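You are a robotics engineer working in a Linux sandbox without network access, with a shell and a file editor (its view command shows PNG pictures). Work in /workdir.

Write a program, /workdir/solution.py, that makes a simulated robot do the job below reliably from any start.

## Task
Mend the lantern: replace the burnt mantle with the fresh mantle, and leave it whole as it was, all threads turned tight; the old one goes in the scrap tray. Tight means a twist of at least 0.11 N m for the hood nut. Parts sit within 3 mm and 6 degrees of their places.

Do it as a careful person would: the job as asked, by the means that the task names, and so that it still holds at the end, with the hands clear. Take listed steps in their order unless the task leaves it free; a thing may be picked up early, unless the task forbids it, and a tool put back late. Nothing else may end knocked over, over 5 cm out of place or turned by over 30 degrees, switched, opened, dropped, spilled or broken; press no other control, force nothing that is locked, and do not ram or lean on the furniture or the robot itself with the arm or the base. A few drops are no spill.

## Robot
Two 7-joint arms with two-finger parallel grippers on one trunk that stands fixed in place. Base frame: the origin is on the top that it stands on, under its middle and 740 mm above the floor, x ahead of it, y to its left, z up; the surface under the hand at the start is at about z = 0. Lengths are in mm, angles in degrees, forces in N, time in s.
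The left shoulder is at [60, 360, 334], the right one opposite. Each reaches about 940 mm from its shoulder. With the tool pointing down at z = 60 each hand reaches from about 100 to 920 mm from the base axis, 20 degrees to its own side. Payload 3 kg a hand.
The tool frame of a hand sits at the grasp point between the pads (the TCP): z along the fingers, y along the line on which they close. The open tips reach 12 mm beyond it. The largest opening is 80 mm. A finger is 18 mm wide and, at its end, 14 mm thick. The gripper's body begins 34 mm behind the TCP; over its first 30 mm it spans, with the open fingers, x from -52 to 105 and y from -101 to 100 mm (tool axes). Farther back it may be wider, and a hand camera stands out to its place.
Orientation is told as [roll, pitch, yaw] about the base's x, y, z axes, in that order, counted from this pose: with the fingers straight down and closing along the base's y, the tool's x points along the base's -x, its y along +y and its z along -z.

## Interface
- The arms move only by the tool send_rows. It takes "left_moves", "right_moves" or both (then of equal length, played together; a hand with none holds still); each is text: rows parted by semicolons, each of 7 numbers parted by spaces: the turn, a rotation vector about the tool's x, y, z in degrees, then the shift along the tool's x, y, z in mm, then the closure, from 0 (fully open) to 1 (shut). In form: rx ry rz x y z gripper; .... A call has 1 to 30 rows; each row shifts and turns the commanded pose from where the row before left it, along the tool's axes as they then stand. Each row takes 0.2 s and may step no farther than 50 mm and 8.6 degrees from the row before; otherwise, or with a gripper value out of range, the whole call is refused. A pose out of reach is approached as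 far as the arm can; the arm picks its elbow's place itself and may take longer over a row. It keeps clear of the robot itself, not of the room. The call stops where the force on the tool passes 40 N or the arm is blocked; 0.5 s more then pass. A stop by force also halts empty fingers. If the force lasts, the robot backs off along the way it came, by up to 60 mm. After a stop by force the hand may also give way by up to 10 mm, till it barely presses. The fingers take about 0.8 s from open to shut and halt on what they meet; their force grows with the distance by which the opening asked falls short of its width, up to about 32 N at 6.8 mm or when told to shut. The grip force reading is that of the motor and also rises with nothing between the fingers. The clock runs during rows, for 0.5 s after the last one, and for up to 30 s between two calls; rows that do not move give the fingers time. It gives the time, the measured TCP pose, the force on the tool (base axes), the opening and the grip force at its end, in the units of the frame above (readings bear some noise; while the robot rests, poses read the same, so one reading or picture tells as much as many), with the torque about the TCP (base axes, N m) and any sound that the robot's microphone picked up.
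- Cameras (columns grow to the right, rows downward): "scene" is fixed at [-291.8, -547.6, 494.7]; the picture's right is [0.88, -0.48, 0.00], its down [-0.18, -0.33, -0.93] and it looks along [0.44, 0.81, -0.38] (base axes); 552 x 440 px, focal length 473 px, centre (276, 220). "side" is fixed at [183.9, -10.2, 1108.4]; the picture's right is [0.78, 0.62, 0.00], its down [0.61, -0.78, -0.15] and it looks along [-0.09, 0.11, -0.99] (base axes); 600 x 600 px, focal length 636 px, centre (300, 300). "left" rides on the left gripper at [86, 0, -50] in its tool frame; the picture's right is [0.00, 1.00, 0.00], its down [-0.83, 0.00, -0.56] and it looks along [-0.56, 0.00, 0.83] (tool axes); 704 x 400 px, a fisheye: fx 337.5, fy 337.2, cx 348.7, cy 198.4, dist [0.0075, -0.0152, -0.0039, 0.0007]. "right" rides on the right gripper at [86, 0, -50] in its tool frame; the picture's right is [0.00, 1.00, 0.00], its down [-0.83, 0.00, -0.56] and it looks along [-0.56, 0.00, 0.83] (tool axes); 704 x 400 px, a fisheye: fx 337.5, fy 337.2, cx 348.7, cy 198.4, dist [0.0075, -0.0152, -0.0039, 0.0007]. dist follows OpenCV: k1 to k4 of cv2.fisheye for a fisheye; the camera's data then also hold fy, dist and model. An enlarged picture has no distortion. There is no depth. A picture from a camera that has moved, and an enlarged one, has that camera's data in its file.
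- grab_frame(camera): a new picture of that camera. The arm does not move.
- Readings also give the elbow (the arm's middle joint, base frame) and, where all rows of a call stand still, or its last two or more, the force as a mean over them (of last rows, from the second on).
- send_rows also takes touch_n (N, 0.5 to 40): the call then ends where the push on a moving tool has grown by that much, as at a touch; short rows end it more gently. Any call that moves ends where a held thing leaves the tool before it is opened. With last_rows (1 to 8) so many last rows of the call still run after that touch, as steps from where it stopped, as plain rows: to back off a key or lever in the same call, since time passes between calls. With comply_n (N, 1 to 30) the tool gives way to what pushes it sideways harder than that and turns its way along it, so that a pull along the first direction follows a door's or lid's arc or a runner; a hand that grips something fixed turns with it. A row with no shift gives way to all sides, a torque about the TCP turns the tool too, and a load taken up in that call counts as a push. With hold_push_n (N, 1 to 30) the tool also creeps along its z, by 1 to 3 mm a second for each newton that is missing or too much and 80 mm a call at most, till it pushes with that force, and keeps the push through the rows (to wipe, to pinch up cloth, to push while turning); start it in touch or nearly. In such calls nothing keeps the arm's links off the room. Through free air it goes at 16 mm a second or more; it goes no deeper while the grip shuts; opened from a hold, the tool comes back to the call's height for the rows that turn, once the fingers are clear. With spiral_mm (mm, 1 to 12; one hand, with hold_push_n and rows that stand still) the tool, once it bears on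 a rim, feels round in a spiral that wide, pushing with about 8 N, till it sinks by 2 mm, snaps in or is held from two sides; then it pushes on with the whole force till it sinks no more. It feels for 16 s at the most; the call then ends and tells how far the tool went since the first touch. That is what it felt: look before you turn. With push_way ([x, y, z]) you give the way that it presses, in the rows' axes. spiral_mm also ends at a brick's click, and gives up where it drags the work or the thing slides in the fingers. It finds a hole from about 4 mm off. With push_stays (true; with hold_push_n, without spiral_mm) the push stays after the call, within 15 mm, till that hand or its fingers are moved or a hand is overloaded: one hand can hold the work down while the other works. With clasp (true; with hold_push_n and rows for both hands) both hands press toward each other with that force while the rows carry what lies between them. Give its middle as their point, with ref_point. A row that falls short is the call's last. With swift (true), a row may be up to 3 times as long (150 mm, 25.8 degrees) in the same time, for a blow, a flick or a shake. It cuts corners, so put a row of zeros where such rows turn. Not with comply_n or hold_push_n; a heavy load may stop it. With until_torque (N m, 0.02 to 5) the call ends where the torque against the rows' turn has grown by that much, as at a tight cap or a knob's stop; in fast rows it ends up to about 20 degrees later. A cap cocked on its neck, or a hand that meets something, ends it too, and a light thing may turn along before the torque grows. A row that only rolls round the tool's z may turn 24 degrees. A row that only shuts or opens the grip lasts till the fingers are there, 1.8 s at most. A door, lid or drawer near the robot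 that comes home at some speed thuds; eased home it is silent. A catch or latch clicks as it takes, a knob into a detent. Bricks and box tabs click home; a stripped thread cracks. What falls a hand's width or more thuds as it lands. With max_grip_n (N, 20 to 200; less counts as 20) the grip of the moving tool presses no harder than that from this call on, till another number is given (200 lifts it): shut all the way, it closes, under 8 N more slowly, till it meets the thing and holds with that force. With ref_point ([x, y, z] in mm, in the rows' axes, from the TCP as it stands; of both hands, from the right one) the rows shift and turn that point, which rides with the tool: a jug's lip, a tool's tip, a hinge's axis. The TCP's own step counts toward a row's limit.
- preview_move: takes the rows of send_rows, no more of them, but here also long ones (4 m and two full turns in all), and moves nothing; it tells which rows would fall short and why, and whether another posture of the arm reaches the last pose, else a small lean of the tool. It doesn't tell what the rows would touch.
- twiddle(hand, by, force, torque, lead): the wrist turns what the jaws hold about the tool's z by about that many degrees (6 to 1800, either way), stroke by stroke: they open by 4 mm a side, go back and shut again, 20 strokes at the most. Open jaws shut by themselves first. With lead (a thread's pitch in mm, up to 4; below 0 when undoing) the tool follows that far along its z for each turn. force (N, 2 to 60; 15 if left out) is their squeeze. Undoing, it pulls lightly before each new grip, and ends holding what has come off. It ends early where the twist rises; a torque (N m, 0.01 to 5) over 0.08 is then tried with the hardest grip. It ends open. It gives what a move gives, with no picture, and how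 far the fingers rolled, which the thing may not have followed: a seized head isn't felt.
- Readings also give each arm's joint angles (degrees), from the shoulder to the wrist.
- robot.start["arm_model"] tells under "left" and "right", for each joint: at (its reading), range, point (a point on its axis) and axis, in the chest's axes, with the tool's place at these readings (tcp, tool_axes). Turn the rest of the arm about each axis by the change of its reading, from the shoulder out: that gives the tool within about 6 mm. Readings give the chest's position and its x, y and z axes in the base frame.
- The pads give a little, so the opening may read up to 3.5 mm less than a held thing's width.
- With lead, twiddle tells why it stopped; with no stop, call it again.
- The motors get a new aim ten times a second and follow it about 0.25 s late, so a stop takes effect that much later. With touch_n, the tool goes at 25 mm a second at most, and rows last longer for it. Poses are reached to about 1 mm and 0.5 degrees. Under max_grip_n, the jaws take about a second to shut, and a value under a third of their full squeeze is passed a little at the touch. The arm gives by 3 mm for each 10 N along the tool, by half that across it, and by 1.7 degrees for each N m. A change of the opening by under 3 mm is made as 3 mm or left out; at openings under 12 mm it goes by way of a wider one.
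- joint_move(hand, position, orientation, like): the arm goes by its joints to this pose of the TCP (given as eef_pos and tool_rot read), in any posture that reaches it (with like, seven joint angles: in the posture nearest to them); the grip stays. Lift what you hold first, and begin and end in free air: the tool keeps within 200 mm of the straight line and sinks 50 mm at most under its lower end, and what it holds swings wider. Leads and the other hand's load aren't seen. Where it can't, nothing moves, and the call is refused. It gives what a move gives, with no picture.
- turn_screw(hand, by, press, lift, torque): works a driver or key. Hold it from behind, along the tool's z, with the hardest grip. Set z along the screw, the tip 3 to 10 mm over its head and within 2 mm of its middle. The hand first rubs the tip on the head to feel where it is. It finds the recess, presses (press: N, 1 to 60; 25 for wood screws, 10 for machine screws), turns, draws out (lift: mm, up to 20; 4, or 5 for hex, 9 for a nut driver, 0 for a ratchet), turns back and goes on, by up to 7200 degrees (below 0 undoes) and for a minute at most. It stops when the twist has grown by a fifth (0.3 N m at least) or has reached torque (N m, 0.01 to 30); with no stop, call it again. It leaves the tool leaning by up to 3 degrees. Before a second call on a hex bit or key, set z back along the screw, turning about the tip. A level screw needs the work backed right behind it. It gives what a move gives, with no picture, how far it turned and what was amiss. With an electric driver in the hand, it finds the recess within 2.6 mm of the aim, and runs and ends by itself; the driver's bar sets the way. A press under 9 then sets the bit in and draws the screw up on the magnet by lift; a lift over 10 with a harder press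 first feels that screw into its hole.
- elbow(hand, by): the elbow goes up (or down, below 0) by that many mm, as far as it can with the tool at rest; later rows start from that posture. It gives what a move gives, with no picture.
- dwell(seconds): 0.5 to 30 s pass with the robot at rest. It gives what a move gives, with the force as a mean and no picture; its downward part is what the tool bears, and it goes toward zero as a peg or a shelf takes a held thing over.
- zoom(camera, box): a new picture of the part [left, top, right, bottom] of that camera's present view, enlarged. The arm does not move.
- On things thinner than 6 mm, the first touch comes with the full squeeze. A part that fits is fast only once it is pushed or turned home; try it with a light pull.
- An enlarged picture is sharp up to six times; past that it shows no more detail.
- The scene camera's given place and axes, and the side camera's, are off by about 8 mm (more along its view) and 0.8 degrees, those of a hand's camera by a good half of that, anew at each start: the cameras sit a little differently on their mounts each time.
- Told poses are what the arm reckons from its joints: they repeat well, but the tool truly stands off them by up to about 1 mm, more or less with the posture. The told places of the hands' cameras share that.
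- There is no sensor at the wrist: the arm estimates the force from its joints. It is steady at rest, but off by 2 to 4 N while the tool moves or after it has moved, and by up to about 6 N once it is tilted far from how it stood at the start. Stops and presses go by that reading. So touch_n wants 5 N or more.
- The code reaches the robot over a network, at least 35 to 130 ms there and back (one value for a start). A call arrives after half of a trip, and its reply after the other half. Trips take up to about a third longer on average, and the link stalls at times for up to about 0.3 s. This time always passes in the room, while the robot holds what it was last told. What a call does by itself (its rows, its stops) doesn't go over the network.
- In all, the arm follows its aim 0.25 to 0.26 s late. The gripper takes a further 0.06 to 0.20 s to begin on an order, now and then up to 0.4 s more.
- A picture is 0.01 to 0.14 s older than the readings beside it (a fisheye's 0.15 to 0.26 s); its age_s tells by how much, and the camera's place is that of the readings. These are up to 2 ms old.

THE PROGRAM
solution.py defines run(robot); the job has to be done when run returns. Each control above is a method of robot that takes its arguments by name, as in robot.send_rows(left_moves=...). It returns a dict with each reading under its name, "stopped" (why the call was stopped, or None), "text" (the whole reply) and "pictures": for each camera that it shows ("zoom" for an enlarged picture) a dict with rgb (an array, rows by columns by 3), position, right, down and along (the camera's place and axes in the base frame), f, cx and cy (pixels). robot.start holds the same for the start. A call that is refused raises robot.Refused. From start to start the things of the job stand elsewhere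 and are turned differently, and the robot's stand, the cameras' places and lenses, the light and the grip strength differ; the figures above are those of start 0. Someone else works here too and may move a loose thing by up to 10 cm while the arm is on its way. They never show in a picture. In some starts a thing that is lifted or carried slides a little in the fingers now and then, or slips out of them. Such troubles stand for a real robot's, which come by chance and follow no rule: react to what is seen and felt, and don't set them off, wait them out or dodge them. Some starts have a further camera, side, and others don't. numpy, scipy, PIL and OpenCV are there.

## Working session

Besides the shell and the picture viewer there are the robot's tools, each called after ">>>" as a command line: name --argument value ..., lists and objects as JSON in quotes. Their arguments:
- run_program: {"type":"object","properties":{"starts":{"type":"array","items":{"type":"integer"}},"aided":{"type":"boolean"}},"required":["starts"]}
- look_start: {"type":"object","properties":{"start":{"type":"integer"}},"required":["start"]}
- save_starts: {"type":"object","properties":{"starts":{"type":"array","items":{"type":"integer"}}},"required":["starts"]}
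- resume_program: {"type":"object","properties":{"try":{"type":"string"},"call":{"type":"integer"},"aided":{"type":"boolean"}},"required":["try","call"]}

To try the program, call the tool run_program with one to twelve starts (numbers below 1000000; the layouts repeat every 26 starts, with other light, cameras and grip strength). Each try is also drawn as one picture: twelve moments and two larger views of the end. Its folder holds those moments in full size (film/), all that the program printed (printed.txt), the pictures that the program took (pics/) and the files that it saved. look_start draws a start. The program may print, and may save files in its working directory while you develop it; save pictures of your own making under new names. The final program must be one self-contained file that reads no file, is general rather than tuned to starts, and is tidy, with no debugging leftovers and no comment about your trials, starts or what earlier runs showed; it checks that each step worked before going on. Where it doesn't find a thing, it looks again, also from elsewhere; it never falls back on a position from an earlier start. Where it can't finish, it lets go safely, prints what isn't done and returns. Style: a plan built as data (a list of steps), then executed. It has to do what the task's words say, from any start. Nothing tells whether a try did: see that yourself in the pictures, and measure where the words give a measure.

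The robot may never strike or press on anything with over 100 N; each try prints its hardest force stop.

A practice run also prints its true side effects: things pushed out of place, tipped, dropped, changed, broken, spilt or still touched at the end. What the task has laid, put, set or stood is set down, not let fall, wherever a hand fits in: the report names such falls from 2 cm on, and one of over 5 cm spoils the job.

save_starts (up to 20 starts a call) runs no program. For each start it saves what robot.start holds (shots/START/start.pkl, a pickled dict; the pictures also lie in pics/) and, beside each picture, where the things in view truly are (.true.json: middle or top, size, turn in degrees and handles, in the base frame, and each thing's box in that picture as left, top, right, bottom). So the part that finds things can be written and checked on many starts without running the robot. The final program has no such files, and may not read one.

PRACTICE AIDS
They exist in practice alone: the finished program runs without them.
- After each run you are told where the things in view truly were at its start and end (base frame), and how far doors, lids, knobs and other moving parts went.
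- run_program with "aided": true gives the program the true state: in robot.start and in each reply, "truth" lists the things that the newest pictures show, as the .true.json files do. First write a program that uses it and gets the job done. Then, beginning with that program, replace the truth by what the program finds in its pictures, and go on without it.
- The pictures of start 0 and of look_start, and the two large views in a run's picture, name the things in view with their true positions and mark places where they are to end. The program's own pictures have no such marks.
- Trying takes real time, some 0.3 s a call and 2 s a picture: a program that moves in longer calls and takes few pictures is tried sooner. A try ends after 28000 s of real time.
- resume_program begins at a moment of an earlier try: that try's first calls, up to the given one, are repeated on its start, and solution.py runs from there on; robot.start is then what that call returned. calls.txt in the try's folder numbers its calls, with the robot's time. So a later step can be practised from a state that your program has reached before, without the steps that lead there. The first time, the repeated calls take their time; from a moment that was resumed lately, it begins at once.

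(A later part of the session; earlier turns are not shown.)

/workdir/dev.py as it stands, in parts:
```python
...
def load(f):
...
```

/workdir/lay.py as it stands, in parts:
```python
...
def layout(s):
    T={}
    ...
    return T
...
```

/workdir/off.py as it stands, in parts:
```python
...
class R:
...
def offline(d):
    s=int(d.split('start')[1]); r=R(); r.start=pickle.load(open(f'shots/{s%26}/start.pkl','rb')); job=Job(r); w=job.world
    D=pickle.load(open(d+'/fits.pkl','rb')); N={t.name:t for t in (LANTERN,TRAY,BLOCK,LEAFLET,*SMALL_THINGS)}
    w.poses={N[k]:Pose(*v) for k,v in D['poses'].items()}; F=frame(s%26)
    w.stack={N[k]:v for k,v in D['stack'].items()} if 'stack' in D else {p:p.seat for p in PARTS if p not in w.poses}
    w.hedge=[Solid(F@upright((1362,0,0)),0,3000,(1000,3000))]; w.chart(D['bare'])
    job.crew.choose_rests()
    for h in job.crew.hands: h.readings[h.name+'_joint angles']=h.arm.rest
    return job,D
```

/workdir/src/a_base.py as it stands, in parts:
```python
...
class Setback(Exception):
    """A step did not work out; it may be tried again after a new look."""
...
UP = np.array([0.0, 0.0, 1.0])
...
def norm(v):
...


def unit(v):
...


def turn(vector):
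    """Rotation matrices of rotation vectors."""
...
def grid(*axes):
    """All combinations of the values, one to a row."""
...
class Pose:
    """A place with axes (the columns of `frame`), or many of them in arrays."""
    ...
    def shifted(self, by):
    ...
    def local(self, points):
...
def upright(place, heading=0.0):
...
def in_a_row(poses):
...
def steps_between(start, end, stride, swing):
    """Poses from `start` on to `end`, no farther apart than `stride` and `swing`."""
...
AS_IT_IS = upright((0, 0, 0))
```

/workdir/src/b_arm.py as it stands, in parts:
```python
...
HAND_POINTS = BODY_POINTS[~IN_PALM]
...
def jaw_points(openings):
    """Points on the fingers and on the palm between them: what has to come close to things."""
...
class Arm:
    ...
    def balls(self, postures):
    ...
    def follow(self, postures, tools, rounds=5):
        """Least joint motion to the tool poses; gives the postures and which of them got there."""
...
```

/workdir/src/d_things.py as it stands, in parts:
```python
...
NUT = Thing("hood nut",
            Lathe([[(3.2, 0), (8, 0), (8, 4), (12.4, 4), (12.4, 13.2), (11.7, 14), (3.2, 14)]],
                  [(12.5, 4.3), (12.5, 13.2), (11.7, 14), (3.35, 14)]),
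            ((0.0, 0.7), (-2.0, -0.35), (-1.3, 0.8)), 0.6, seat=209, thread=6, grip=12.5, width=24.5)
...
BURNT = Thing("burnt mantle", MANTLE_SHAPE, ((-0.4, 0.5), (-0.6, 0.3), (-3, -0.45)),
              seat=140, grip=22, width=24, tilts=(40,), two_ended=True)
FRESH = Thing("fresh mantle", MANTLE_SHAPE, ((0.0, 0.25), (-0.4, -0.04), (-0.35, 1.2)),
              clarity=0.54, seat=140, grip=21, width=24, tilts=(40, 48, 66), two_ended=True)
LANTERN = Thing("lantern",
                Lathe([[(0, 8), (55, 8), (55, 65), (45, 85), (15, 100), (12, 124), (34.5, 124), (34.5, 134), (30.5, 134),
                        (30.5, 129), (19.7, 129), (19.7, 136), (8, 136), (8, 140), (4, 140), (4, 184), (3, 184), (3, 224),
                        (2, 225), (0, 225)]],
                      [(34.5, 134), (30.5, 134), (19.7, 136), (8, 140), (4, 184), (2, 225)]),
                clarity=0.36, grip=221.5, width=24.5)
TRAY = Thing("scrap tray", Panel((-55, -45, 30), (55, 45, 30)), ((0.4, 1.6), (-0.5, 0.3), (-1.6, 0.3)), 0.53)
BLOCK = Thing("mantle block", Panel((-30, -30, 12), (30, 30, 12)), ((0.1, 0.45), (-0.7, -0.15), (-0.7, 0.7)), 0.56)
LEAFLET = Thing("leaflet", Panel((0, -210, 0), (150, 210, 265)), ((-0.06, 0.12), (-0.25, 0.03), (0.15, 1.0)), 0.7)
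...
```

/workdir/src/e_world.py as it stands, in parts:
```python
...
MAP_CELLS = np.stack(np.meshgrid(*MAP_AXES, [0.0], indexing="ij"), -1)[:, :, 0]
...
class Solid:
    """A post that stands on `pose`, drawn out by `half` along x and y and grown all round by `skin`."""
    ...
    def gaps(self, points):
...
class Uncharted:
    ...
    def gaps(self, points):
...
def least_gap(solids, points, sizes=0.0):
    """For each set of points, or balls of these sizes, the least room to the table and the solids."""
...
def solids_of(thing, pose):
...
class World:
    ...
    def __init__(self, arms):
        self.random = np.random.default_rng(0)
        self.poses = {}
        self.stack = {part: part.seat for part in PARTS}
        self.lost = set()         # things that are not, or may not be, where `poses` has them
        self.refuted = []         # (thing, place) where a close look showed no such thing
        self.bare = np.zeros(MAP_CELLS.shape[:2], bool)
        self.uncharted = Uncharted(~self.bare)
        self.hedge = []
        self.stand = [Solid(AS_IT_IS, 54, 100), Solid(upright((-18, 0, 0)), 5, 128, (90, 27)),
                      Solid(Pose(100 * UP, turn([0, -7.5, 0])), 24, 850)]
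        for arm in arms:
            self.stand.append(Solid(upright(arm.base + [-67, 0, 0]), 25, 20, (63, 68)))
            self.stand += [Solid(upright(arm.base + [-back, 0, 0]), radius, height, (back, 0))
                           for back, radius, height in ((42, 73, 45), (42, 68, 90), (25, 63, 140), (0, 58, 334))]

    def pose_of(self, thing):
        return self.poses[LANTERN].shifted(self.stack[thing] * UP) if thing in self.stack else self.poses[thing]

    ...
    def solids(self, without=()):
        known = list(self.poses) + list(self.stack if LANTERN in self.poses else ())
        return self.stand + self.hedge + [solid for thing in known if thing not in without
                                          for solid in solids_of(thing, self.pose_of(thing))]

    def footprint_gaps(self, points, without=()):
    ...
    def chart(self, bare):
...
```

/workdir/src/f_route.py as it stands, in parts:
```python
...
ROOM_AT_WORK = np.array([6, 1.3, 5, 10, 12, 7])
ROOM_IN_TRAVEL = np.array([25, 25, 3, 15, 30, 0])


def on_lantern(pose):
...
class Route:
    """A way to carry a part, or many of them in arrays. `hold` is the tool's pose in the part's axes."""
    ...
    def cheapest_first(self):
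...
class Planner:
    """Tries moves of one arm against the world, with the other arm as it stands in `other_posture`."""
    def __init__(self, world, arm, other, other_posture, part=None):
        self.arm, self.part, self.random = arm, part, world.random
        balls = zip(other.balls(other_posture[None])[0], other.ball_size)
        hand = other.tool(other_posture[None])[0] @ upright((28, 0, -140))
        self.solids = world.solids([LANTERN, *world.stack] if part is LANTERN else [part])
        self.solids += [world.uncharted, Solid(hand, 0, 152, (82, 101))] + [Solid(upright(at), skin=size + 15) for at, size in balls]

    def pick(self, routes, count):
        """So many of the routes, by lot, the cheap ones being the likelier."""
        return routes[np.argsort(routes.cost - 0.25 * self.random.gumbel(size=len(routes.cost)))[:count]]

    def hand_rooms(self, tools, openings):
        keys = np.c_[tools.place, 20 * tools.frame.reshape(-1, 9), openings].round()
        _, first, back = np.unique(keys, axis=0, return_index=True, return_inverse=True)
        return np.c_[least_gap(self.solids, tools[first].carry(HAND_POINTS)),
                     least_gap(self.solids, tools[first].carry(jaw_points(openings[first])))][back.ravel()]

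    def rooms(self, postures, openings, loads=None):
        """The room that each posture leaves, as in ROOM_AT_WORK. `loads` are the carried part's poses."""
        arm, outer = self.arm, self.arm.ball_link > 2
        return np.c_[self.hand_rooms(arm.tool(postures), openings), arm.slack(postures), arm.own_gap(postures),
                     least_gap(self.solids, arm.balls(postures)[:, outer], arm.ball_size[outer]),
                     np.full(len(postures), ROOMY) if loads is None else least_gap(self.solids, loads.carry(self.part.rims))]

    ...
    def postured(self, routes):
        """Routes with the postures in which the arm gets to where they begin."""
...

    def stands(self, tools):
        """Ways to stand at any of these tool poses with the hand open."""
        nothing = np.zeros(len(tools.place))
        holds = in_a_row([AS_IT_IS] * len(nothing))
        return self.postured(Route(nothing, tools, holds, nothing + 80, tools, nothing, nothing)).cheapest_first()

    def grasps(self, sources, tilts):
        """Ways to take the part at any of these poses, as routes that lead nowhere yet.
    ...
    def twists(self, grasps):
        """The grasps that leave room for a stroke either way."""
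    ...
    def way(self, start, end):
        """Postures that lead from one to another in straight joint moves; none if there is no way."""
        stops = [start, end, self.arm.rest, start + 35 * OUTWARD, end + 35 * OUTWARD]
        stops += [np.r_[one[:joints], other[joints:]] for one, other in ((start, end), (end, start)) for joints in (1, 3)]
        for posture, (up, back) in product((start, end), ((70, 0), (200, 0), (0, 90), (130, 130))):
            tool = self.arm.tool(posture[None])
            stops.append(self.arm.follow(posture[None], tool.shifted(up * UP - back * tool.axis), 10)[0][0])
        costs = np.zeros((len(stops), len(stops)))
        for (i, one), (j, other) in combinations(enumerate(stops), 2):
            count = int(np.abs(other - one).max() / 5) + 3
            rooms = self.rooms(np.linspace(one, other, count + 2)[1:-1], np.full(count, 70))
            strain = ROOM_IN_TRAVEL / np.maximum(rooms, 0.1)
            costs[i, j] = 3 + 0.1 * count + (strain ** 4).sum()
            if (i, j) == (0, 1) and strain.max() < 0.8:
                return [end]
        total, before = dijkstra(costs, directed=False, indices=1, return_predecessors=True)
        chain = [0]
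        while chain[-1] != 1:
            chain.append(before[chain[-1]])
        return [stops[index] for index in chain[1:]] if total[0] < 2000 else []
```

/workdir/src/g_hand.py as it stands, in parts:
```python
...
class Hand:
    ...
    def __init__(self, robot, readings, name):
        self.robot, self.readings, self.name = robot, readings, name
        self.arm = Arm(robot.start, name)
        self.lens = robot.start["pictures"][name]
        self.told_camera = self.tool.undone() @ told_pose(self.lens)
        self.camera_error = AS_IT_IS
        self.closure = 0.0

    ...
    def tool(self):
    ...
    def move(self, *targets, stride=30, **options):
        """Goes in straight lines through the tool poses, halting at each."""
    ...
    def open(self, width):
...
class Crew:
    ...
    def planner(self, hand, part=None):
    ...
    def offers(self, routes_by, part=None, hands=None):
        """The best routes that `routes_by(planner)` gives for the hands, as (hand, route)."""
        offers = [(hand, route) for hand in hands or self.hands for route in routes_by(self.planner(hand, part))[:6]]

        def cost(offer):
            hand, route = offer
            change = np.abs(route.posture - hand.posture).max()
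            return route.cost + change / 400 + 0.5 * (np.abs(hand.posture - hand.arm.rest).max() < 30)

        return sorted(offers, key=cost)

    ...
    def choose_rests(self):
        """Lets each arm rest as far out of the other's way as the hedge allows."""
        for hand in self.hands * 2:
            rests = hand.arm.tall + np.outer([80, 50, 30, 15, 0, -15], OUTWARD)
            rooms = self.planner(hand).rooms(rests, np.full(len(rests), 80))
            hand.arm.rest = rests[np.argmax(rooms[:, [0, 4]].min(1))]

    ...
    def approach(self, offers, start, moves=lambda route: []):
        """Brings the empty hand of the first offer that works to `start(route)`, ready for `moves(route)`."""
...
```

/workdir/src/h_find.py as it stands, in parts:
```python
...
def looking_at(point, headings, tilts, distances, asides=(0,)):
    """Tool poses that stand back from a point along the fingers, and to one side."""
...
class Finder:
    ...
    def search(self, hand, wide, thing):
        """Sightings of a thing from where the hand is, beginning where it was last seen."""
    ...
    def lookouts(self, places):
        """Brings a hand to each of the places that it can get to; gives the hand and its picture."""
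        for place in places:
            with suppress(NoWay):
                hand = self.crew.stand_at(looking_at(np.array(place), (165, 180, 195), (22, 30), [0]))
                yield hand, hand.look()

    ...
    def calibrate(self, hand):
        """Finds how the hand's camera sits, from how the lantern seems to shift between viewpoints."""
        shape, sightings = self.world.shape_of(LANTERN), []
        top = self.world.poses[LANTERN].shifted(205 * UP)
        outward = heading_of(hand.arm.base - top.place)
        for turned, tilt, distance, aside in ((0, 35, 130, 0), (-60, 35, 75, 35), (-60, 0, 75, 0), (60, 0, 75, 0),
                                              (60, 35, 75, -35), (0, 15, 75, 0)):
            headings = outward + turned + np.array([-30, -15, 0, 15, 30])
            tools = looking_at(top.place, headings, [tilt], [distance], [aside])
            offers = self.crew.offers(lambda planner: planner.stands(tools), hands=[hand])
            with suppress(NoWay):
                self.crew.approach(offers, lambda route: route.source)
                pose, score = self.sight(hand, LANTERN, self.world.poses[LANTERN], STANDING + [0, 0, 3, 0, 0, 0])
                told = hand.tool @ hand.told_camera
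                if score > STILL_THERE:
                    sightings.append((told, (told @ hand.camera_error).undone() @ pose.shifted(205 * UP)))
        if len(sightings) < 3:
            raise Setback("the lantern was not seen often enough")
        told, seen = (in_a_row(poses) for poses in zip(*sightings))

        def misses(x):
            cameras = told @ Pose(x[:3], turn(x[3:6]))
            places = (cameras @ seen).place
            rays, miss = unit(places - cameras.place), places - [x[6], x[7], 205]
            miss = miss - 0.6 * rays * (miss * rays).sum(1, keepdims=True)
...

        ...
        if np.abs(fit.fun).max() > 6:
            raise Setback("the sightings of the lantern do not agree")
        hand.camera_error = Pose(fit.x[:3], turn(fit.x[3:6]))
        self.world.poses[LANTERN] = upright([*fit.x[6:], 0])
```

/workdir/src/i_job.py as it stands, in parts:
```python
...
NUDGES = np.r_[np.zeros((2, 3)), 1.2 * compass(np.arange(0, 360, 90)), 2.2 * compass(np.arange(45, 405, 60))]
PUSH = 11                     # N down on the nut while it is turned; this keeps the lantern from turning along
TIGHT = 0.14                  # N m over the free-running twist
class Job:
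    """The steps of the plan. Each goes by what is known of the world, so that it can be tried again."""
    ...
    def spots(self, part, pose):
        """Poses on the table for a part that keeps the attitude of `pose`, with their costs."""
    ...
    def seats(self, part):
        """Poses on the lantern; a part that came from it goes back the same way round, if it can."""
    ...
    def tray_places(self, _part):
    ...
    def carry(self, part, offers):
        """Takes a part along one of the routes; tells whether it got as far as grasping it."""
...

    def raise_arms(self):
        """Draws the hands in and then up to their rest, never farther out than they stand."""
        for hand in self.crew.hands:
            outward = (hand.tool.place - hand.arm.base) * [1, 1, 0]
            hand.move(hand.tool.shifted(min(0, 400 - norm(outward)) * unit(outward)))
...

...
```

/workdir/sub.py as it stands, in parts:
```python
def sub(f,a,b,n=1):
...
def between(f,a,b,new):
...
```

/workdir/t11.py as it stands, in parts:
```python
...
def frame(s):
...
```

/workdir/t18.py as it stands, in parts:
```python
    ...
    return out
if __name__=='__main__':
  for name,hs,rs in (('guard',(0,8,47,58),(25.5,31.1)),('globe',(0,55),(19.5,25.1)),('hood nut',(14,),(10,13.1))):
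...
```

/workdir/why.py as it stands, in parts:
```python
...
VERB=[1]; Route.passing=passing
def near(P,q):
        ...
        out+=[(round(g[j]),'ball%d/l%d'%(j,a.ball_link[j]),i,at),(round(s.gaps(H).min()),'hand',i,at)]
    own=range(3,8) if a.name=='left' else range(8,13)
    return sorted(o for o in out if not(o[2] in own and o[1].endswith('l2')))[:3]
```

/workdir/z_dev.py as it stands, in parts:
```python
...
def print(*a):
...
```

>>> run_program --starts '[6]' --aided true

```text
start 6: the program ran to its end; ended at 66 s after 342 calls; force stops 0; side effects: none; picture: runs/029_start6/film.png
truly, at the start (base frame, mm): fresh mantle middle [223.0, 131.0, 19.0], turned 150.0 degrees; lantern globe middle [240.0, -150.0, 157.0], turned -90.0 degrees; globe guard middle [240.0, -150.0, 158.0], turned -90.0 degrees; lantern hood middle [240.0, -150.0, 198.0], turned -90.0 degrees; hood nut middle [240.0, -150.0, 216.0], turned -90.0 degrees; burnt mantle middle [240.0, -150.0, 159.0], turned -90.0 degrees; scrap tray inside top [242.0, -403.0, 4.0], turned -54.0 degrees; leaflet middle [559.0, 19.0, 133.0], turned -79.0 degrees; scrap tray middle [242.0, -403.0, 15.0], turned -54.0 degrees
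truly, at the end (base frame, mm): fresh mantle middle [223.0, 131.0, 19.0], turned 150.0 degrees; lantern globe middle [240.0, -150.0, 157.0], turned -90.0 degrees; globe guard middle [240.0, -150.0, 158.0], turned -90.0 degrees; lantern hood middle [240.0, -150.0, 198.0], turned -90.0 degrees; hood nut middle [240.0, -150.0, 216.0], turned -90.0 degrees; burnt mantle middle [240.0, -150.0, 159.0], turned -90.0 degrees; scrap tray inside top [242.0, -403.0, 4.0], turned -54.0 degrees; leaflet middle [559.0, 19.0, 133.0], turned -79.0 degrees; mantle block middle [230.0, 50.0, 13.0], turned -90.0 degrees; lantern base middle [259.0, -150.0, 113.0], turned -90.0 degrees
```

```bash
cd /workdir && cat > t21.py <<'EOF'
from why import *
import re,collections
out,qL,qR=pickle.load(open('runs/029_start6/guard.pkl','rb'))
r=R(); r.start=pickle.load(open('shots/6/start.pkl','rb')); job=Job(r); w=job.world; w.uncharted.aside[:]=999
L,Rh=job.crew.hands; P=Planner(w,Rh.arm,L.arm,qL); a=Rh.arm; cnt=collections.Counter(); data=[]
for kind,A,B,n,t in out:
    m=re.search(r'\(row (\d+): (.*?); short by ([\d.]+) mm and ([\d.]+) deg',t)
    if not m or int(m[1])!=n: cnt[kind,'early' if m else t[:30]]+=1; continue
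    cnt[kind,m[2]]+=1
    if 'body' not in m[2] or float(m[4])>2: continue
    A=Pose(*A); S=Pose(B+unit(A.place-B)*float(m[3]),A.frame); q=qR[None]
    for leg in (A,S):
        for s in steps_between(a.tool(q),in_a_row([leg]),20,8): q,ok=a.follow(q,s)
    data.append((kind,S,q[0],ok[0]))
if __name__=='__main__':
  print(cnt)
  pts=np.r_[HAND_POINTS,jaw_points(np.array([80.]))[0]]
  for kind in (0,1,2):
    rows=[]
    for k,S,q,ok in data:
        if k!=kind: continue
        G=np.array([s.gaps(S.carry(pts)) for s in P.solids]); i,j=np.unravel_index(G.argmin(),G.shape); B=a.balls(q[None])[0][a.ball_link>2]
        rows.append((round(G.min()),int(i),pts[j].round().astype(int).tolist(),round(S.carry(pts)[j,2]),round(min((s.gaps(B)-a.ball_size[a.ball_link>2]).min() for s in P.solids))))
    print(kind,len(rows)); print('; '.join('%d s%d %s z%d b%d'%(g,i,str(p).replace(' ',''),z,b) for g,i,p,z,b in sorted(rows)[::2]))
EOF
python3 t21.py
```

```text
Counter({(2, "the arm would meet the robot's body"): 85, (1, "the arm would meet the robot's body"): 67, (0, "the arm would meet the robot's body"): 59, (1, 'early'): 31, (0, 'early'): 24, (0, 'the arm would meet the other arm'): 24, (2, 'joint 4 at its end (1 is at the shoulder)'): 18, (1, 'every row is in reach'): 6, (1, 'joint 4 at its end (1 is at the shoulder)'): 3, (2, 'early'): 3, (1, 'joint 2, 7 at its end (1 is at the shoulder)'): 2, (0, 'the arm is stretched'): 2, (2, 'joint 2, 4 at its end (1 is at the shoulder)'): 2, (0, 'joint 7 at its end (1 is at the shoulder)'): 1, (2, 'joint 1, 4 at its end (1 is at the shoulder)'): 1, (2, 'joint 4, 6 at its end (1 is at the shoulder)'): 1, (1, 'joint 2, 4 at its end (1 is at the shoulder)'): 1})
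0 59
-6 s0 [19,-101,-34] z51 b64; -5 s16 [-31,-100,-140] z300 b1; 4 s18 [110,22,-44] z264 b45; 14 s18 [110,-22,-44] z264 b32; 16 s4 [9,54,12] z23 b124; 18 s6 [-31,100,-140] z147 b17; 21 s1 [-31,100,-99] z119 b-6; 22 s3 [9,-54,12] z17 b31; 25 s5 [-31,-100,-58] z78 b55; 26 s4 [9,-54,12] z23 b126; 26 s6 [110,-22,-44] z124 b34; 26 s6 [110,22,-44] z124 b61; 28 s3 [-19,-101,-34] z34 b32; 28 s5 [-31,100,-58] z78 b15; 28 s6 [110,22,-44] z124 b62; 29 s4 [19,-101,-34] z58 b68; 30 s4 [-54,-30,-39] z59 b10; 30 s7 [19,-101,-34] z198 b39; 31 s4 [-19,-101,-34] z54 b69; 31 s5 [-31,100,-58] z78 b66; 33 s4 [-19,-101,-34] z54 b36; 33 s5 [110,22,-61] z81 b67; 34 s4 [0,-101,-34] z54 b37; 35 s1 [-31,-100,-140] z119 b84; 36 s4 [-19,101,-34] z48 b58; 38 s5 [9,-54,12] z93 b118; 41 s5 [-54,-30,-75] z78 b17; 43 s5 [-54,-30,-75] z78 b7; 57 s15 [110,-22,-78] z264 b15; 63 s1 [-31,-100,-58] z148 b-7
1 67
-25 s0 [-31,-100,-58] z68 b24; -23 s0 [-54,30,-39] z59 b-8; -22 s0 [-31,-80,-58] z78 b1; -21 s2 [110,-7,-44] z194 b44; -20 s0 [-31,60,-58] z68 b-15; -20 s2 [-31,80,-78] z308 b2; -19 s0 [-9,54,12] z77 b40; -19 s2 [110,-7,-44] z124 b24; -18 s2 [-31,100,-58] z148 b37; -17 s2 [110,7,-44] z124 b28; -15 s0 [-54,-30,-75] z78 b-15; -15 s0 [0,40,12] z85 b59; -15 s2 [-19,101,-34] z174 b-15; -15 s2 [9,54,12] z227 b23; -15 s2 [110,22,-44] z124 b26; -14 s0 [0,47,12] z81 b48; -14 s0 [91,-7,-44] z86 b0; -13 s0 [9,-40,12] z87 b59; -13 s2 [9,54,12] z233 b71; -12 s0 [9,47,12] z17 b33; -11 s0 [9,40,12] z17 b31; -11 s2 [19,-101,-34] z128 b-14; -10 s0 [9,-47,12] z17 b45; -10 s2 [9,54,12] z157 b37; -9 s0 [9,-54,12] z23 b75; -8 s0 [9,54,12] z17 b36; -7 s0 [9,54,12] z17 b33; -7 s2 [9,40,12] z157 b7; -5 s1 [-19,81,-60] z54 b25; -5 s1 [-19,81,-34] z16 b43; -5 s1 [0,101,-47] z56 b15; -5 s1 [19,81,-34] z58 b-7; 31 s12 [110,-22,-44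] z334 b111; 52 s1 [19,-101,-34] z51 b37
2 85
-15 s0 [-31,100,-58] z85 b-1; 0 s8 [0,40,12] z15 b47; 2 s12 [110,-7,-44] z264 b105; 5 s8 [9,54,12] z23 b80; 6 s12 [110,-22,-44] z264 b104; 8 s8 [9,54,12] z17 b38; 10 s9 [9,-40,12] z23 b79; 11 s9 [9,54,12] z23 b123; 15 s8 [9,47,12] z23 b110; 15 s10 [-31,100,-58] z78 b83; 18 s12 [110,-22,-44] z194 b100; 20 s12 [110,22,-44] z301 b121; 21 s12 [110,-22,-44] z334 b108; 23 s8 [-19,101,-34] z34 b28; 23 s10 [31,100,-58] z78 b85; 24 s11 [110,-22,-44] z124 b101; 24 s11 [110,22,-44] z124 b58; 25 s9 [19,-101,-34] z58 b97; 25 s10 [31,100,-58] z78 b71; 25 s10 [110,22,-61] z81 b88; 26 s12 [110,22,-44] z264 b40; 27 s9 [9,54,12] z17 b51; 27 s9 [19,101,-34] z58 b50; 27 s10 [110,-22,-61] z81 b81; 27 s12 [19,-101,-34] z268 b112; 28 s9 [-19,-101,-60] z27 b96; 29 s9 [0,101,-34] z46 b36; 29 s9 [19,101,-34] z58 b26; 29 s12 [19,-101,-34] z191 b129; 30 s10 [-31,100,-78] z88 b68; 31 s12 [19,101,-34] z268 b32; 34 s9 [-19,101,-47] z44 b33; 35 s9 [-19,101,-34] z48 b48; 38 s12 [19,101,-34] z191 b114; 40 s12 [9,-54,12] z163 b144; 41 s12 [110,22,-44] z264 b91; 43 s12 [19,101,-34] z198 b75; 61 s12 [110,-22,-44] z231 b105; 62 s11 [110,-22,-44] z161 b101; 73 s12 [-31,100,-99] z329 b119; 98 s1 [-19,-101,-34] z194 b103; 113 s12 [31,100,-140] z300 b101; 158 s12 [-31,100,-140] z287 b57
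```

```bash
cd /workdir && cat > e.py <<'EOF'
from sub import *
between('e_world.py','''        self.stand = [''','''    def pose_of''','''        self.pole = [Solid(AS_IT_IS, 54, 100), Solid(upright((-18, 0, 0)), 5, 128, (90, 27)),
                     Solid(Pose(100 * UP, turn([0, -7.5, 0])), 24, 850)]
        self.bases = [Solid(upright(arm.base + [-67, 0, 0]), 25, 20, (63, 68)) for arm in arms]
        self.bases += [Solid(upright(arm.base + [-back, 0, 0]), radius, height, (back, 0)) for arm in arms
                       for back, radius, height in ((42, 73, 45), (42, 68, 90), (25, 63, 140), (0, 58, 334))]

''')
sub('e_world.py','''        return self.stand + self.hedge + [solid for thing in known if thing not in without
                                          for solid in solids_of(thing, self.pose_of(thing))]''','''        return self.pole + self.bases + self.hedge + [solid for thing in known if thing not in without
                                                      for solid in solids_of(thing, self.pose_of(thing))]''')
between('f_route.py','''        self.solids = world.solids([LANTERN''','''    def pick(''','''        other_arm = [Solid(hand, 0, 152, (82, 101))] + [Solid(upright(at), skin=size + 5) for at, size in balls]
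        self.solids = world.solids([LANTERN, *world.stack] if part is LANTERN else [part]) + other_arm + [world.uncharted]
        self.robot = world.bases + other_arm

''')
between('f_route.py','''        return np.c_[least_gap(self.solids, tools[first].carry(HAND_POINTS)),''','''    def rooms(''','''        points = tools[first].carry(HAND_POINTS), tools[first].carry(jaw_points(openings[first]))
        return np.column_stack([np.minimum(least_gap(self.solids, some), least_gap(self.robot, some, margin))
                                for some, margin in zip(points, SELF_GUARD)])[back.ravel()]

''')
sub('f_route.py','''ROOM_IN_TRAVEL = np.array([25, 25, 3, 15, 30, 0])
''','''ROOM_IN_TRAVEL = np.array([25, 25, 3, 15, 30, 0])
SELF_GUARD = (25, 14)         # the robot keeps the hand's body and the jaws this much farther from its own arms
''')
sub('f_route.py','''    def stands(self, tools):
        """Ways to stand at any of these tool poses with the hand open."""
        nothing = np.zeros(len(tools.place))
        holds = in_a_row([AS_IT_IS] * len(nothing))
        return self.postured(Route(nothing, tools, holds, nothing + 80, tools, nothing, nothing)).cheapest_first()''','''    def stands(self, tools, costs=0.0):
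        """Ways to stand at any of these tool poses with the hand open."""
        nothing = np.zeros(len(tools.place))
        holds = in_a_row([AS_IT_IS] * len(nothing))
        return self.postured(Route(nothing, tools, holds, nothing + 80, tools, nothing, nothing + costs)).cheapest_first()''')
between('f_route.py','''        costs = np.zeros((len(stops), len(stops)))''','''            strain = ROOM_IN_TRAVEL''','''        ends, costs = np.array([start, end]), np.zeros((len(stops), len(stops)))
        cramped = np.maximum(0.4 * ROOM_IN_TRAVEL - self.rooms(ends, np.full(2, 70)), 0)
        for (i, one), (j, other) in combinations(enumerate(stops), 2):
            count = int(np.abs(other - one).max() / 5) + 3
            postures = np.linspace(one, other, count + 2)[1:-1]
            near_ends = np.clip(2 - np.abs(postures[:, None] - ends)[..., :6].max(2) / 8, 0, 1)
            rooms = self.rooms(postures, np.full(count, 70)) + (near_ends[..., None] * cramped).max(1)
''')
sub('g_hand.py','[80, 50, 30, 15, 0, -15]','[180, 165, 150, 0, -15]')
sub('g_hand.py','"""Lets each arm rest as far out of the other\'s way as the hedge allows."""','"""Lets each arm rest facing away from the middle, if the hedge leaves room for that."""')
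sub('g_hand.py','''        self.camera_error = AS_IT_IS
''','''        self.camera_error, self.calibrated = AS_IT_IS, False
''')
sub('g_hand.py','''        offers = [(hand, route) for hand in hands or self.hands for route''','''        hands = hands or [hand for hand in self.hands if hand.calibrated or part is None]
        offers = [(hand, route) for hand in hands for route''')
between('h_find.py','''            headings = outward + turned''','''            with suppress(NoWay):
                self.crew.approach(offers''','''            off, farther = grid(range(-120, 121, 15), (0, 50)).T
            tools = looking_at(top.place, outward + turned + off[::2], [tilt], [distance, distance + 50], [aside])
            offers = self.crew.offers(lambda planner: planner.stands(tools, (off / 50) ** 2 + farther / 80), hands=[hand])
''')
sub('h_find.py','''        if len(sightings) < 3:
            raise Setback("the lantern was not seen often enough")
''','''        if len(sightings) < 3:
            print(f"  the {hand.name} hand gets no good view of the lantern and is not used on it")
            return
''')
sub('h_find.py','''        hand.camera_error = Pose(fit.x[:3], turn(fit.x[3:6]))''','''        hand.camera_error, hand.calibrated = Pose(fit.x[:3], turn(fit.x[3:6])), True''')
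between('i_job.py','''    def raise_arms(self):''','''        for hand in self.crew.hands:
            hand.move(hand.arm.tool''','''    def draw_in(self, hand):
        """Draws a hand in towards its shoulder, feeling its way round any twigs of the hedge."""
        for aside, up in DODGES:
            outward = (hand.tool.place - hand.arm.base) * [1, 1, 0]
            way = unit(outward)
            if aside or up:
                hand.move(hand.tool.shifted(6 * way), stride=2)
                hand.move(hand.tool.shifted(aside * np.cross(UP, way) + up * UP), stride=2, touch_n=7)
            if norm(outward) < 410 or not hand.move(hand.tool.shifted(400 * way - outward), stride=2.5, touch_n=7):
                return
        raise Setback(f"the {hand.name} hand is caught on something")

    def raise_arms(self):
        """Draws the hands in and then up, never farther out than they stand."""
        for hand in self.crew.hands:
            self.draw_in(hand)
''')
sub('i_job.py','''PUSH = 11 ''','''DODGES = [(0, 0), (0, 25), (25, 0), (-50, 0), (25, -50), (0, 75), (50, 0), (-100, 0), (50, -100)]    # sideways and up
PUSH = 11 ''')
sub('/workdir/off.py','''    for h in job.crew.hands: h.readings''','''    for h in job.crew.hands: h.calibrated=True; h.readings''')
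sub('/workdir/why.py','''own=range(3,8) if a.name=='left' else range(8,13)''','''own=(3,5,6,7,8) if a.name=='left' else (4,9,10,11,12)''')
EOF
python3 e.py; cat > t20.py <<'EOF'
from why import *
import sys
VERB[0]=0
def tw(s):
    """world from truth"""
    T=layout(s); r=R(); r.start=pickle.load(open(f'shots/{s}/start.pkl','rb')); job=Job(r); w=job.world; F=frame(s)
    w.poses[LANTERN]=upright(F.place); t=T['scrap tray inside']; w.poses[TRAY]=upright(np.array(t.get('top') or t['centre'])*[1,1,0],t['yaw'])
    b=T.get('mantle block'); w.poses[BLOCK]=upright(np.array(b['centre'])*[1,1,0],b['yaw']) if b else F@upright((-10,200,0))
    m=T['fresh mantle']; c=np.array(m['centre'],float)
    w.poses[FRESH]=upright(c-19*UP) if m.get('tilt',0)<45 else upright(c*[1,1,0],m['yaw']+90)@FRESH.lying
    f=T.get('leaflet'); lf=upright(np.array(f['centre'])*[1,1,0],f['yaw']+90) if f else F@upright((300,300,0))
    w.poses[LEAFLET]=lf@upright((-101,0,0)); w.hedge=[Solid(F@upright((1362,0,0)),0,3000,(1000,3000))]
    loc=F.local(MAP_CELLS); bare=(loc[...,0]<520)&(loc[...,0]>-290)&(np.abs(loc[...,1])<630)&(w.footprint_gaps(MAP_CELLS)>10)
    w.chart(bare); w.uncharted.aside[:]=999; job.crew.choose_rests()
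    for h in job.crew.hands: h.calibrated=True; h.readings[h.name+'_joint angles']=h.arm.rest
    return job
def best(of): return ' '.join('%s%.1f'%(n[0],min(r.cost for h,r in of if h.name==n)) for n in('left','right') if any(h.name==n for h,r in of)) or '--'
if __name__=='__main__':
  for s in map(int,sys.argv[1:]):
    job=tw(s); w=job.world; t=time.time(); nut=in_a_row([w.pose_of(NUT)])
    o=[best(job.crew.offers(lambda p:p.twists(p.grasps(nut,NUT.tilts)),NUT))]
    w.stack={BURNT:140}; o.append(best(job.offers(BURNT,*job.tray_places(BURNT)))); w.stack={}
    o.append(best(job.offers(FRESH,*job.seats(FRESH))))
    if o[-1]=='--': o.append(best(job.offers(FRESH,*job.spots(FRESH,w.poses[FRESH]))))
    print(s,[int(h.arm.tall[0]-h.arm.rest[0]+.5) for h in job.crew.hands],'twist|scrap|fresh|relay',' | '.join(o),'%.0fs'%(time.time()-t),flush=True)
EOF
python3 t20.py $(seq 0 12) > /tmp/a.txt & python3 t20.py $(seq 13 25) > /tmp/b.txt; wait; cat /tmp/a.txt /tmp/b.txt
```

```text
0 [180, 180] twist|scrap|fresh|relay l0.9 r0.6 | l4.1 r4.2 | -- | -- 4s
1 [180, 180] twist|scrap|fresh|relay l0.9 r0.6 | l4.2 r4.2 | -- | -- 4s
2 [180, 180] twist|scrap|fresh|relay r0.5 | l4.3 r4.1 | -- | -- 3s
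3 [180, 180] twist|scrap|fresh|relay l0.9 r0.6 | l4.1 | -- | -- 4s
4 [180, -14] twist|scrap|fresh|relay r0.6 | l4.6 r5.9 | -- | -- 3s
5 [165, 165] twist|scrap|fresh|relay l0.6 | l4.2 r4.3 | -- | -- 4s
6 [180, 180] twist|scrap|fresh|relay l0.5 | l4.3 r4.8 | -- | -- 3s
7 [180, 180] twist|scrap|fresh|relay r0.6 | l4.3 r4.1 | -- | -- 4s
8 [180, 180] twist|scrap|fresh|relay l2.7 | l4.3 r4.4 | l4.2 3s
9 [165, 165] twist|scrap|fresh|relay -- | l4.2 r4.8 | -- | -- 3s
10 [180, 180] twist|scrap|fresh|relay l0.5 | l4.1 r4.6 | -- | -- 3s
11 [180, 180] twist|scrap|fresh|relay l0.9 r0.6 | l4.1 r4.5 | -- | -- 4s
12 [180, 180] twist|scrap|fresh|relay l0.7 r0.7 | -- | -- | -- 3s
13 [180, 180] twist|scrap|fresh|relay l0.9 r0.6 | l4.2 r4.3 | -- | -- 3s
14 [165, 165] twist|scrap|fresh|relay l0.7 r0.7 | l4.8 r4.1 | -- | -- 4s
15 [180, 180] twist|scrap|fresh|relay l0.6 r0.9 | l4.2 r4.5 | -- | -- 4s
16 [180, 180] twist|scrap|fresh|relay r0.5 | l4.2 r4.2 | -- | -- 4s
17 [180, 180] twist|scrap|fresh|relay l0.9 r0.6 | l4.1 r4.3 | -- | -- 4s
18 [180, 180] twist|scrap|fresh|relay r0.6 | l4.4 r4.1 | -- | -- 3s
19 [-14, 180] twist|scrap|fresh|relay r0.5 | l4.4 r4.1 | -- | -- 3s
20 [180, 180] twist|scrap|fresh|relay l0.5 | l5.6 r4.6 | -- | -- 3s
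21 [180, 180] twist|scrap|fresh|relay r0.6 | l4.3 r4.2 | -- | -- 4s
22 [165, 165] twist|scrap|fresh|relay l0.6 | l4.2 r4.2 | -- | -- 4s
23 [180, 180] twist|scrap|fresh|relay l0.5 | l4.3 r4.4 | -- | -- 4s
24 [180, 180] twist|scrap|fresh|relay r0.5 | l4.3 r4.1 | -- | -- 4s
25 [165, 165] twist|scrap|fresh|relay l0.6 | l4.1 r4.2 | -- | -- 3s
```

```bash
cd /workdir && ls && wc -l src/*.py && cat mk.sh z_dev.py
```

```text
dev.py
e.py
ex1.py
fit.py
lay.py
lg.sh
lib0.py
log.sh
mk.sh
mont.py
off.py
p.sh
pics
runs
sb.sh
sb2.sh
shots
show.py
solution.py
src
start0
sub.py
summ.py
t1.py
t10.py
t11.py
t12.py
t13.py
t14.py
t15.py
t16.py
t17.py
t18.py
t19.py
t2.py
t20.py
t21.py
t3.py
t4.py
t5.py
t6.py
t7.py
t8.py
t9.py
v
why.py
z_dev.py
  148 src/a_base.py
  120 src/b_arm.py
  184 src/c_see.py
   80 src/d_things.py
  162 src/e_world.py
  175 src/f_route.py
  172 src/g_hand.py
  231 src/h_find.py
  393 src/i_job.py
 1665 total
cd /workdir; (cat src/*.py; cat z_dev.py; echo "DEV_STEPS = ${1:-0}; DEV_SETBACKS = ${2:-99}") > solution.py; python3 -c "exec(open('/workdir/solution.py').read().replace('open(\"log.txt\"','open(\"/tmp/log.txt\"'))" && echo ok


# ---- dev only
import pickle as _pickle, time as _time, traceback as _tb
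_log = open("log.txt", "w"); _S = {"n": 0, "truth": {}, "t": 0.0, "fits": []}
def _w(*a):
    _log.write(" ".join(str(x) for x in a) + "\n"); _log.flush()
def _f(v, d=1):
    return "(" + ",".join(f"{x:.{d}f}" for x in np.ravel(v)) + ")"
def print(*a):
    _w("##", f"[{_S['n']} t{_S['t']:.0f} r{(_time.time()-_T0)/60:.0f}]", *a)
    if "setback" in str(a[0]):
        _S["sb"] = _S.get("sb", 0) + 1
        if _S["sb"] >= DEV_SETBACKS: raise _Quit
class _Quit(Exception): pass
_T0 = _time.time()
_call = Hand.call
def _logged(self, control, **k):
    _S["n"] += 1
    try:
        r = _call(self, control, **k)
    except Setback as e:
        _w(_S["n"], self.name, control, "REFUSED", e); raise
    _S["t"] = r.get("time", _S["t"])
    if "truth" in r:
        tr = r["truth"]
        _S["truth"] = {t["name"]: t for t in (tr if isinstance(tr, list) else tr.get("things", []))}
    if control == "preview_move" and "every row" not in r["text"]:
        _S.setdefault("short", []).append(dict(hand=self.name, q=self.posture, other=_S["job"].crew.other(self).posture, rows=k[self.name + "_moves"], text=r["text"]))
    if control in ("zoom", "grab_frame"):
        _w(_S["n"], self.name, control, k.get("box", ""))
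    elif control == "preview_move":
        _w(_S["n"], self.name, control, r["text"][:200].replace("\n", " "))
    else:
        rows = k.get(self.name + "_moves", "")
        _w(_S["n"], self.name, control[:5], f"t{_S['t']:.0f}", "r%d" % (rows.count(";") + 1), {a: b for a, b in k.items() if a in ("touch_n", "hold_push_n", "max_grip_n")} or "",
           _f(self.tool.place), "h%.0f t%.0f" % (facing(self.tool.frame) % 360, np.degrees(np.arccos(np.clip(-self.tool.axis[2], -1, 1)))), "F", _f(self.read("force")), "M", _f(self.read("moment"), 2),
           "w%.1f" % self.read("grip_width"), "q", _f(self.posture, 0) if control == "joint_move" else "", r["stopped"] or "", *[l for l in r["text"].split("\n") if "sound" in l.lower() or "heard" in l.lower()])
    return r
Hand.call = _logged
_NAMES = {"hood": "lantern hood", "guard": "globe guard", "globe": "lantern globe"}
_refine = refine
def refine(view, shape, pose, freedom, *a, **k):
    out, score = _refine(view, shape, pose, freedom, *a, **k)
    thing = next((t for t in (NUT, HOOD, GUARD, GLOBE, FRESH, TRAY, BLOCK, LEAFLET) if t.shape is shape), LANTERN)
    names = ["fresh mantle", "burnt mantle"] if thing is FRESH else [_NAMES.get(thing.name, thing.name)]
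    mid = out.place + out.axis * shape.height / 2
    tr = [_S["truth"][n] for n in names if n in _S["truth"]]
    tr = min(tr, key=lambda t: norm(np.array(t["centre"]) - mid)) if tr else None
    if len(k.get("blurs", "xxx")) > 2: _w("   fit", _S["n"], thing.name, "foot", _f(out.place), "ax", _f(out.axis, 2), "yaw%.0f" % heading_of(out.frame[:, 0]), "moved", _f(out.place - pose.place), "score %.2f" % score,
       ("ERR " + _f(mid - tr["centre"]) + " tilt%s" % tr.get("tilt")) if tr else "")
    _S["fits"].append(dict(n=_S["n"], thing=thing.name, pose=(out.place, out.frame), start=(pose.place, pose.frame), score=score, camera=(view.camera.place, view.camera.frame),
                           stack={p.name: h for p, h in _S["job"].world.stack.items()}, truth=_S["truth"], freedom=freedom, args=a))
    return out, score
_cal = Finder.calibrate
def _calibrate(self, hand):
    _cal(self, hand); _w("## camera error", hand.name, _f(hand.camera_error.place), _f(turn_vector(hand.camera_error.frame), 2), "lantern", _f(self.world.poses[LANTERN].place))
Finder.calibrate = _calibrate
_ph = World.place_hedge
def _place_hedge(self, views):
    _ph(self, views); _w("## hedge", [("%.0f" % h.gaps(self.poses[LANTERN].place + 300 * UP), "%.0f" % heading_of(h.pose.frame[:, 0])) for h in self.hedge] if LANTERN in self.poses else "no lantern")
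World.place_hedge = _place_hedge
_init = Job.__init__
def _jobinit(self, robot):
    _init(self, robot); _S["job"] = self
Job.__init__ = _jobinit
_approach = Crew.approach
def _appr(self, offers, *a):
    hand, route = _approach(self, offers, *a)
    tool = route.source @ route.hold
    _w("   route", hand.name, "of", len(offers), "cost %.2f" % route.cost, "src", _f(route.source.place, 0), "goal", _f(route.goal.place, 0), "open %.0f" % route.opening, "h%.0f t%.0f" % (facing(tool.frame) % 360, np.degrees(np.arccos(np.clip(-tool.axis[2], -1, 1)))), "lift", route.lift)
    return hand, route
Crew.approach = _appr
_run = run
def run(robot):
    import builtins
    if DEV_STEPS: del PLAN[DEV_STEPS:]
    try:
        _run(robot)
    except _Quit: pass
    except Exception:
        _w("## CRASH", _tb.format_exc()); builtins.print(_tb.format_exc()[-500:])
    finally:
        w = _S["job"].world
        _w("## world", {t.name: _f(p.place) for t, p in w.poses.items()}, {t.name: h for t, h in w.stack.items()}, "cpu %.0f" % _time.process_time())
        _pickle.dump(dict(fits=_S["fits"], short=_S.get("short", []), stack={t.name: h for t, h in w.stack.items()}, bare=w.bare, aside=w.uncharted.aside, poses={t.name: (p.place, p.frame) for t, p in w.poses.items()}), open("fits.pkl", "wb"))
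        _log.close()
        lines = [l for l in open("log.txt") if l.startswith("##")]
        builtins.print("setbacks", sum("setback" in l for l in lines), lines[-2][:150])
```

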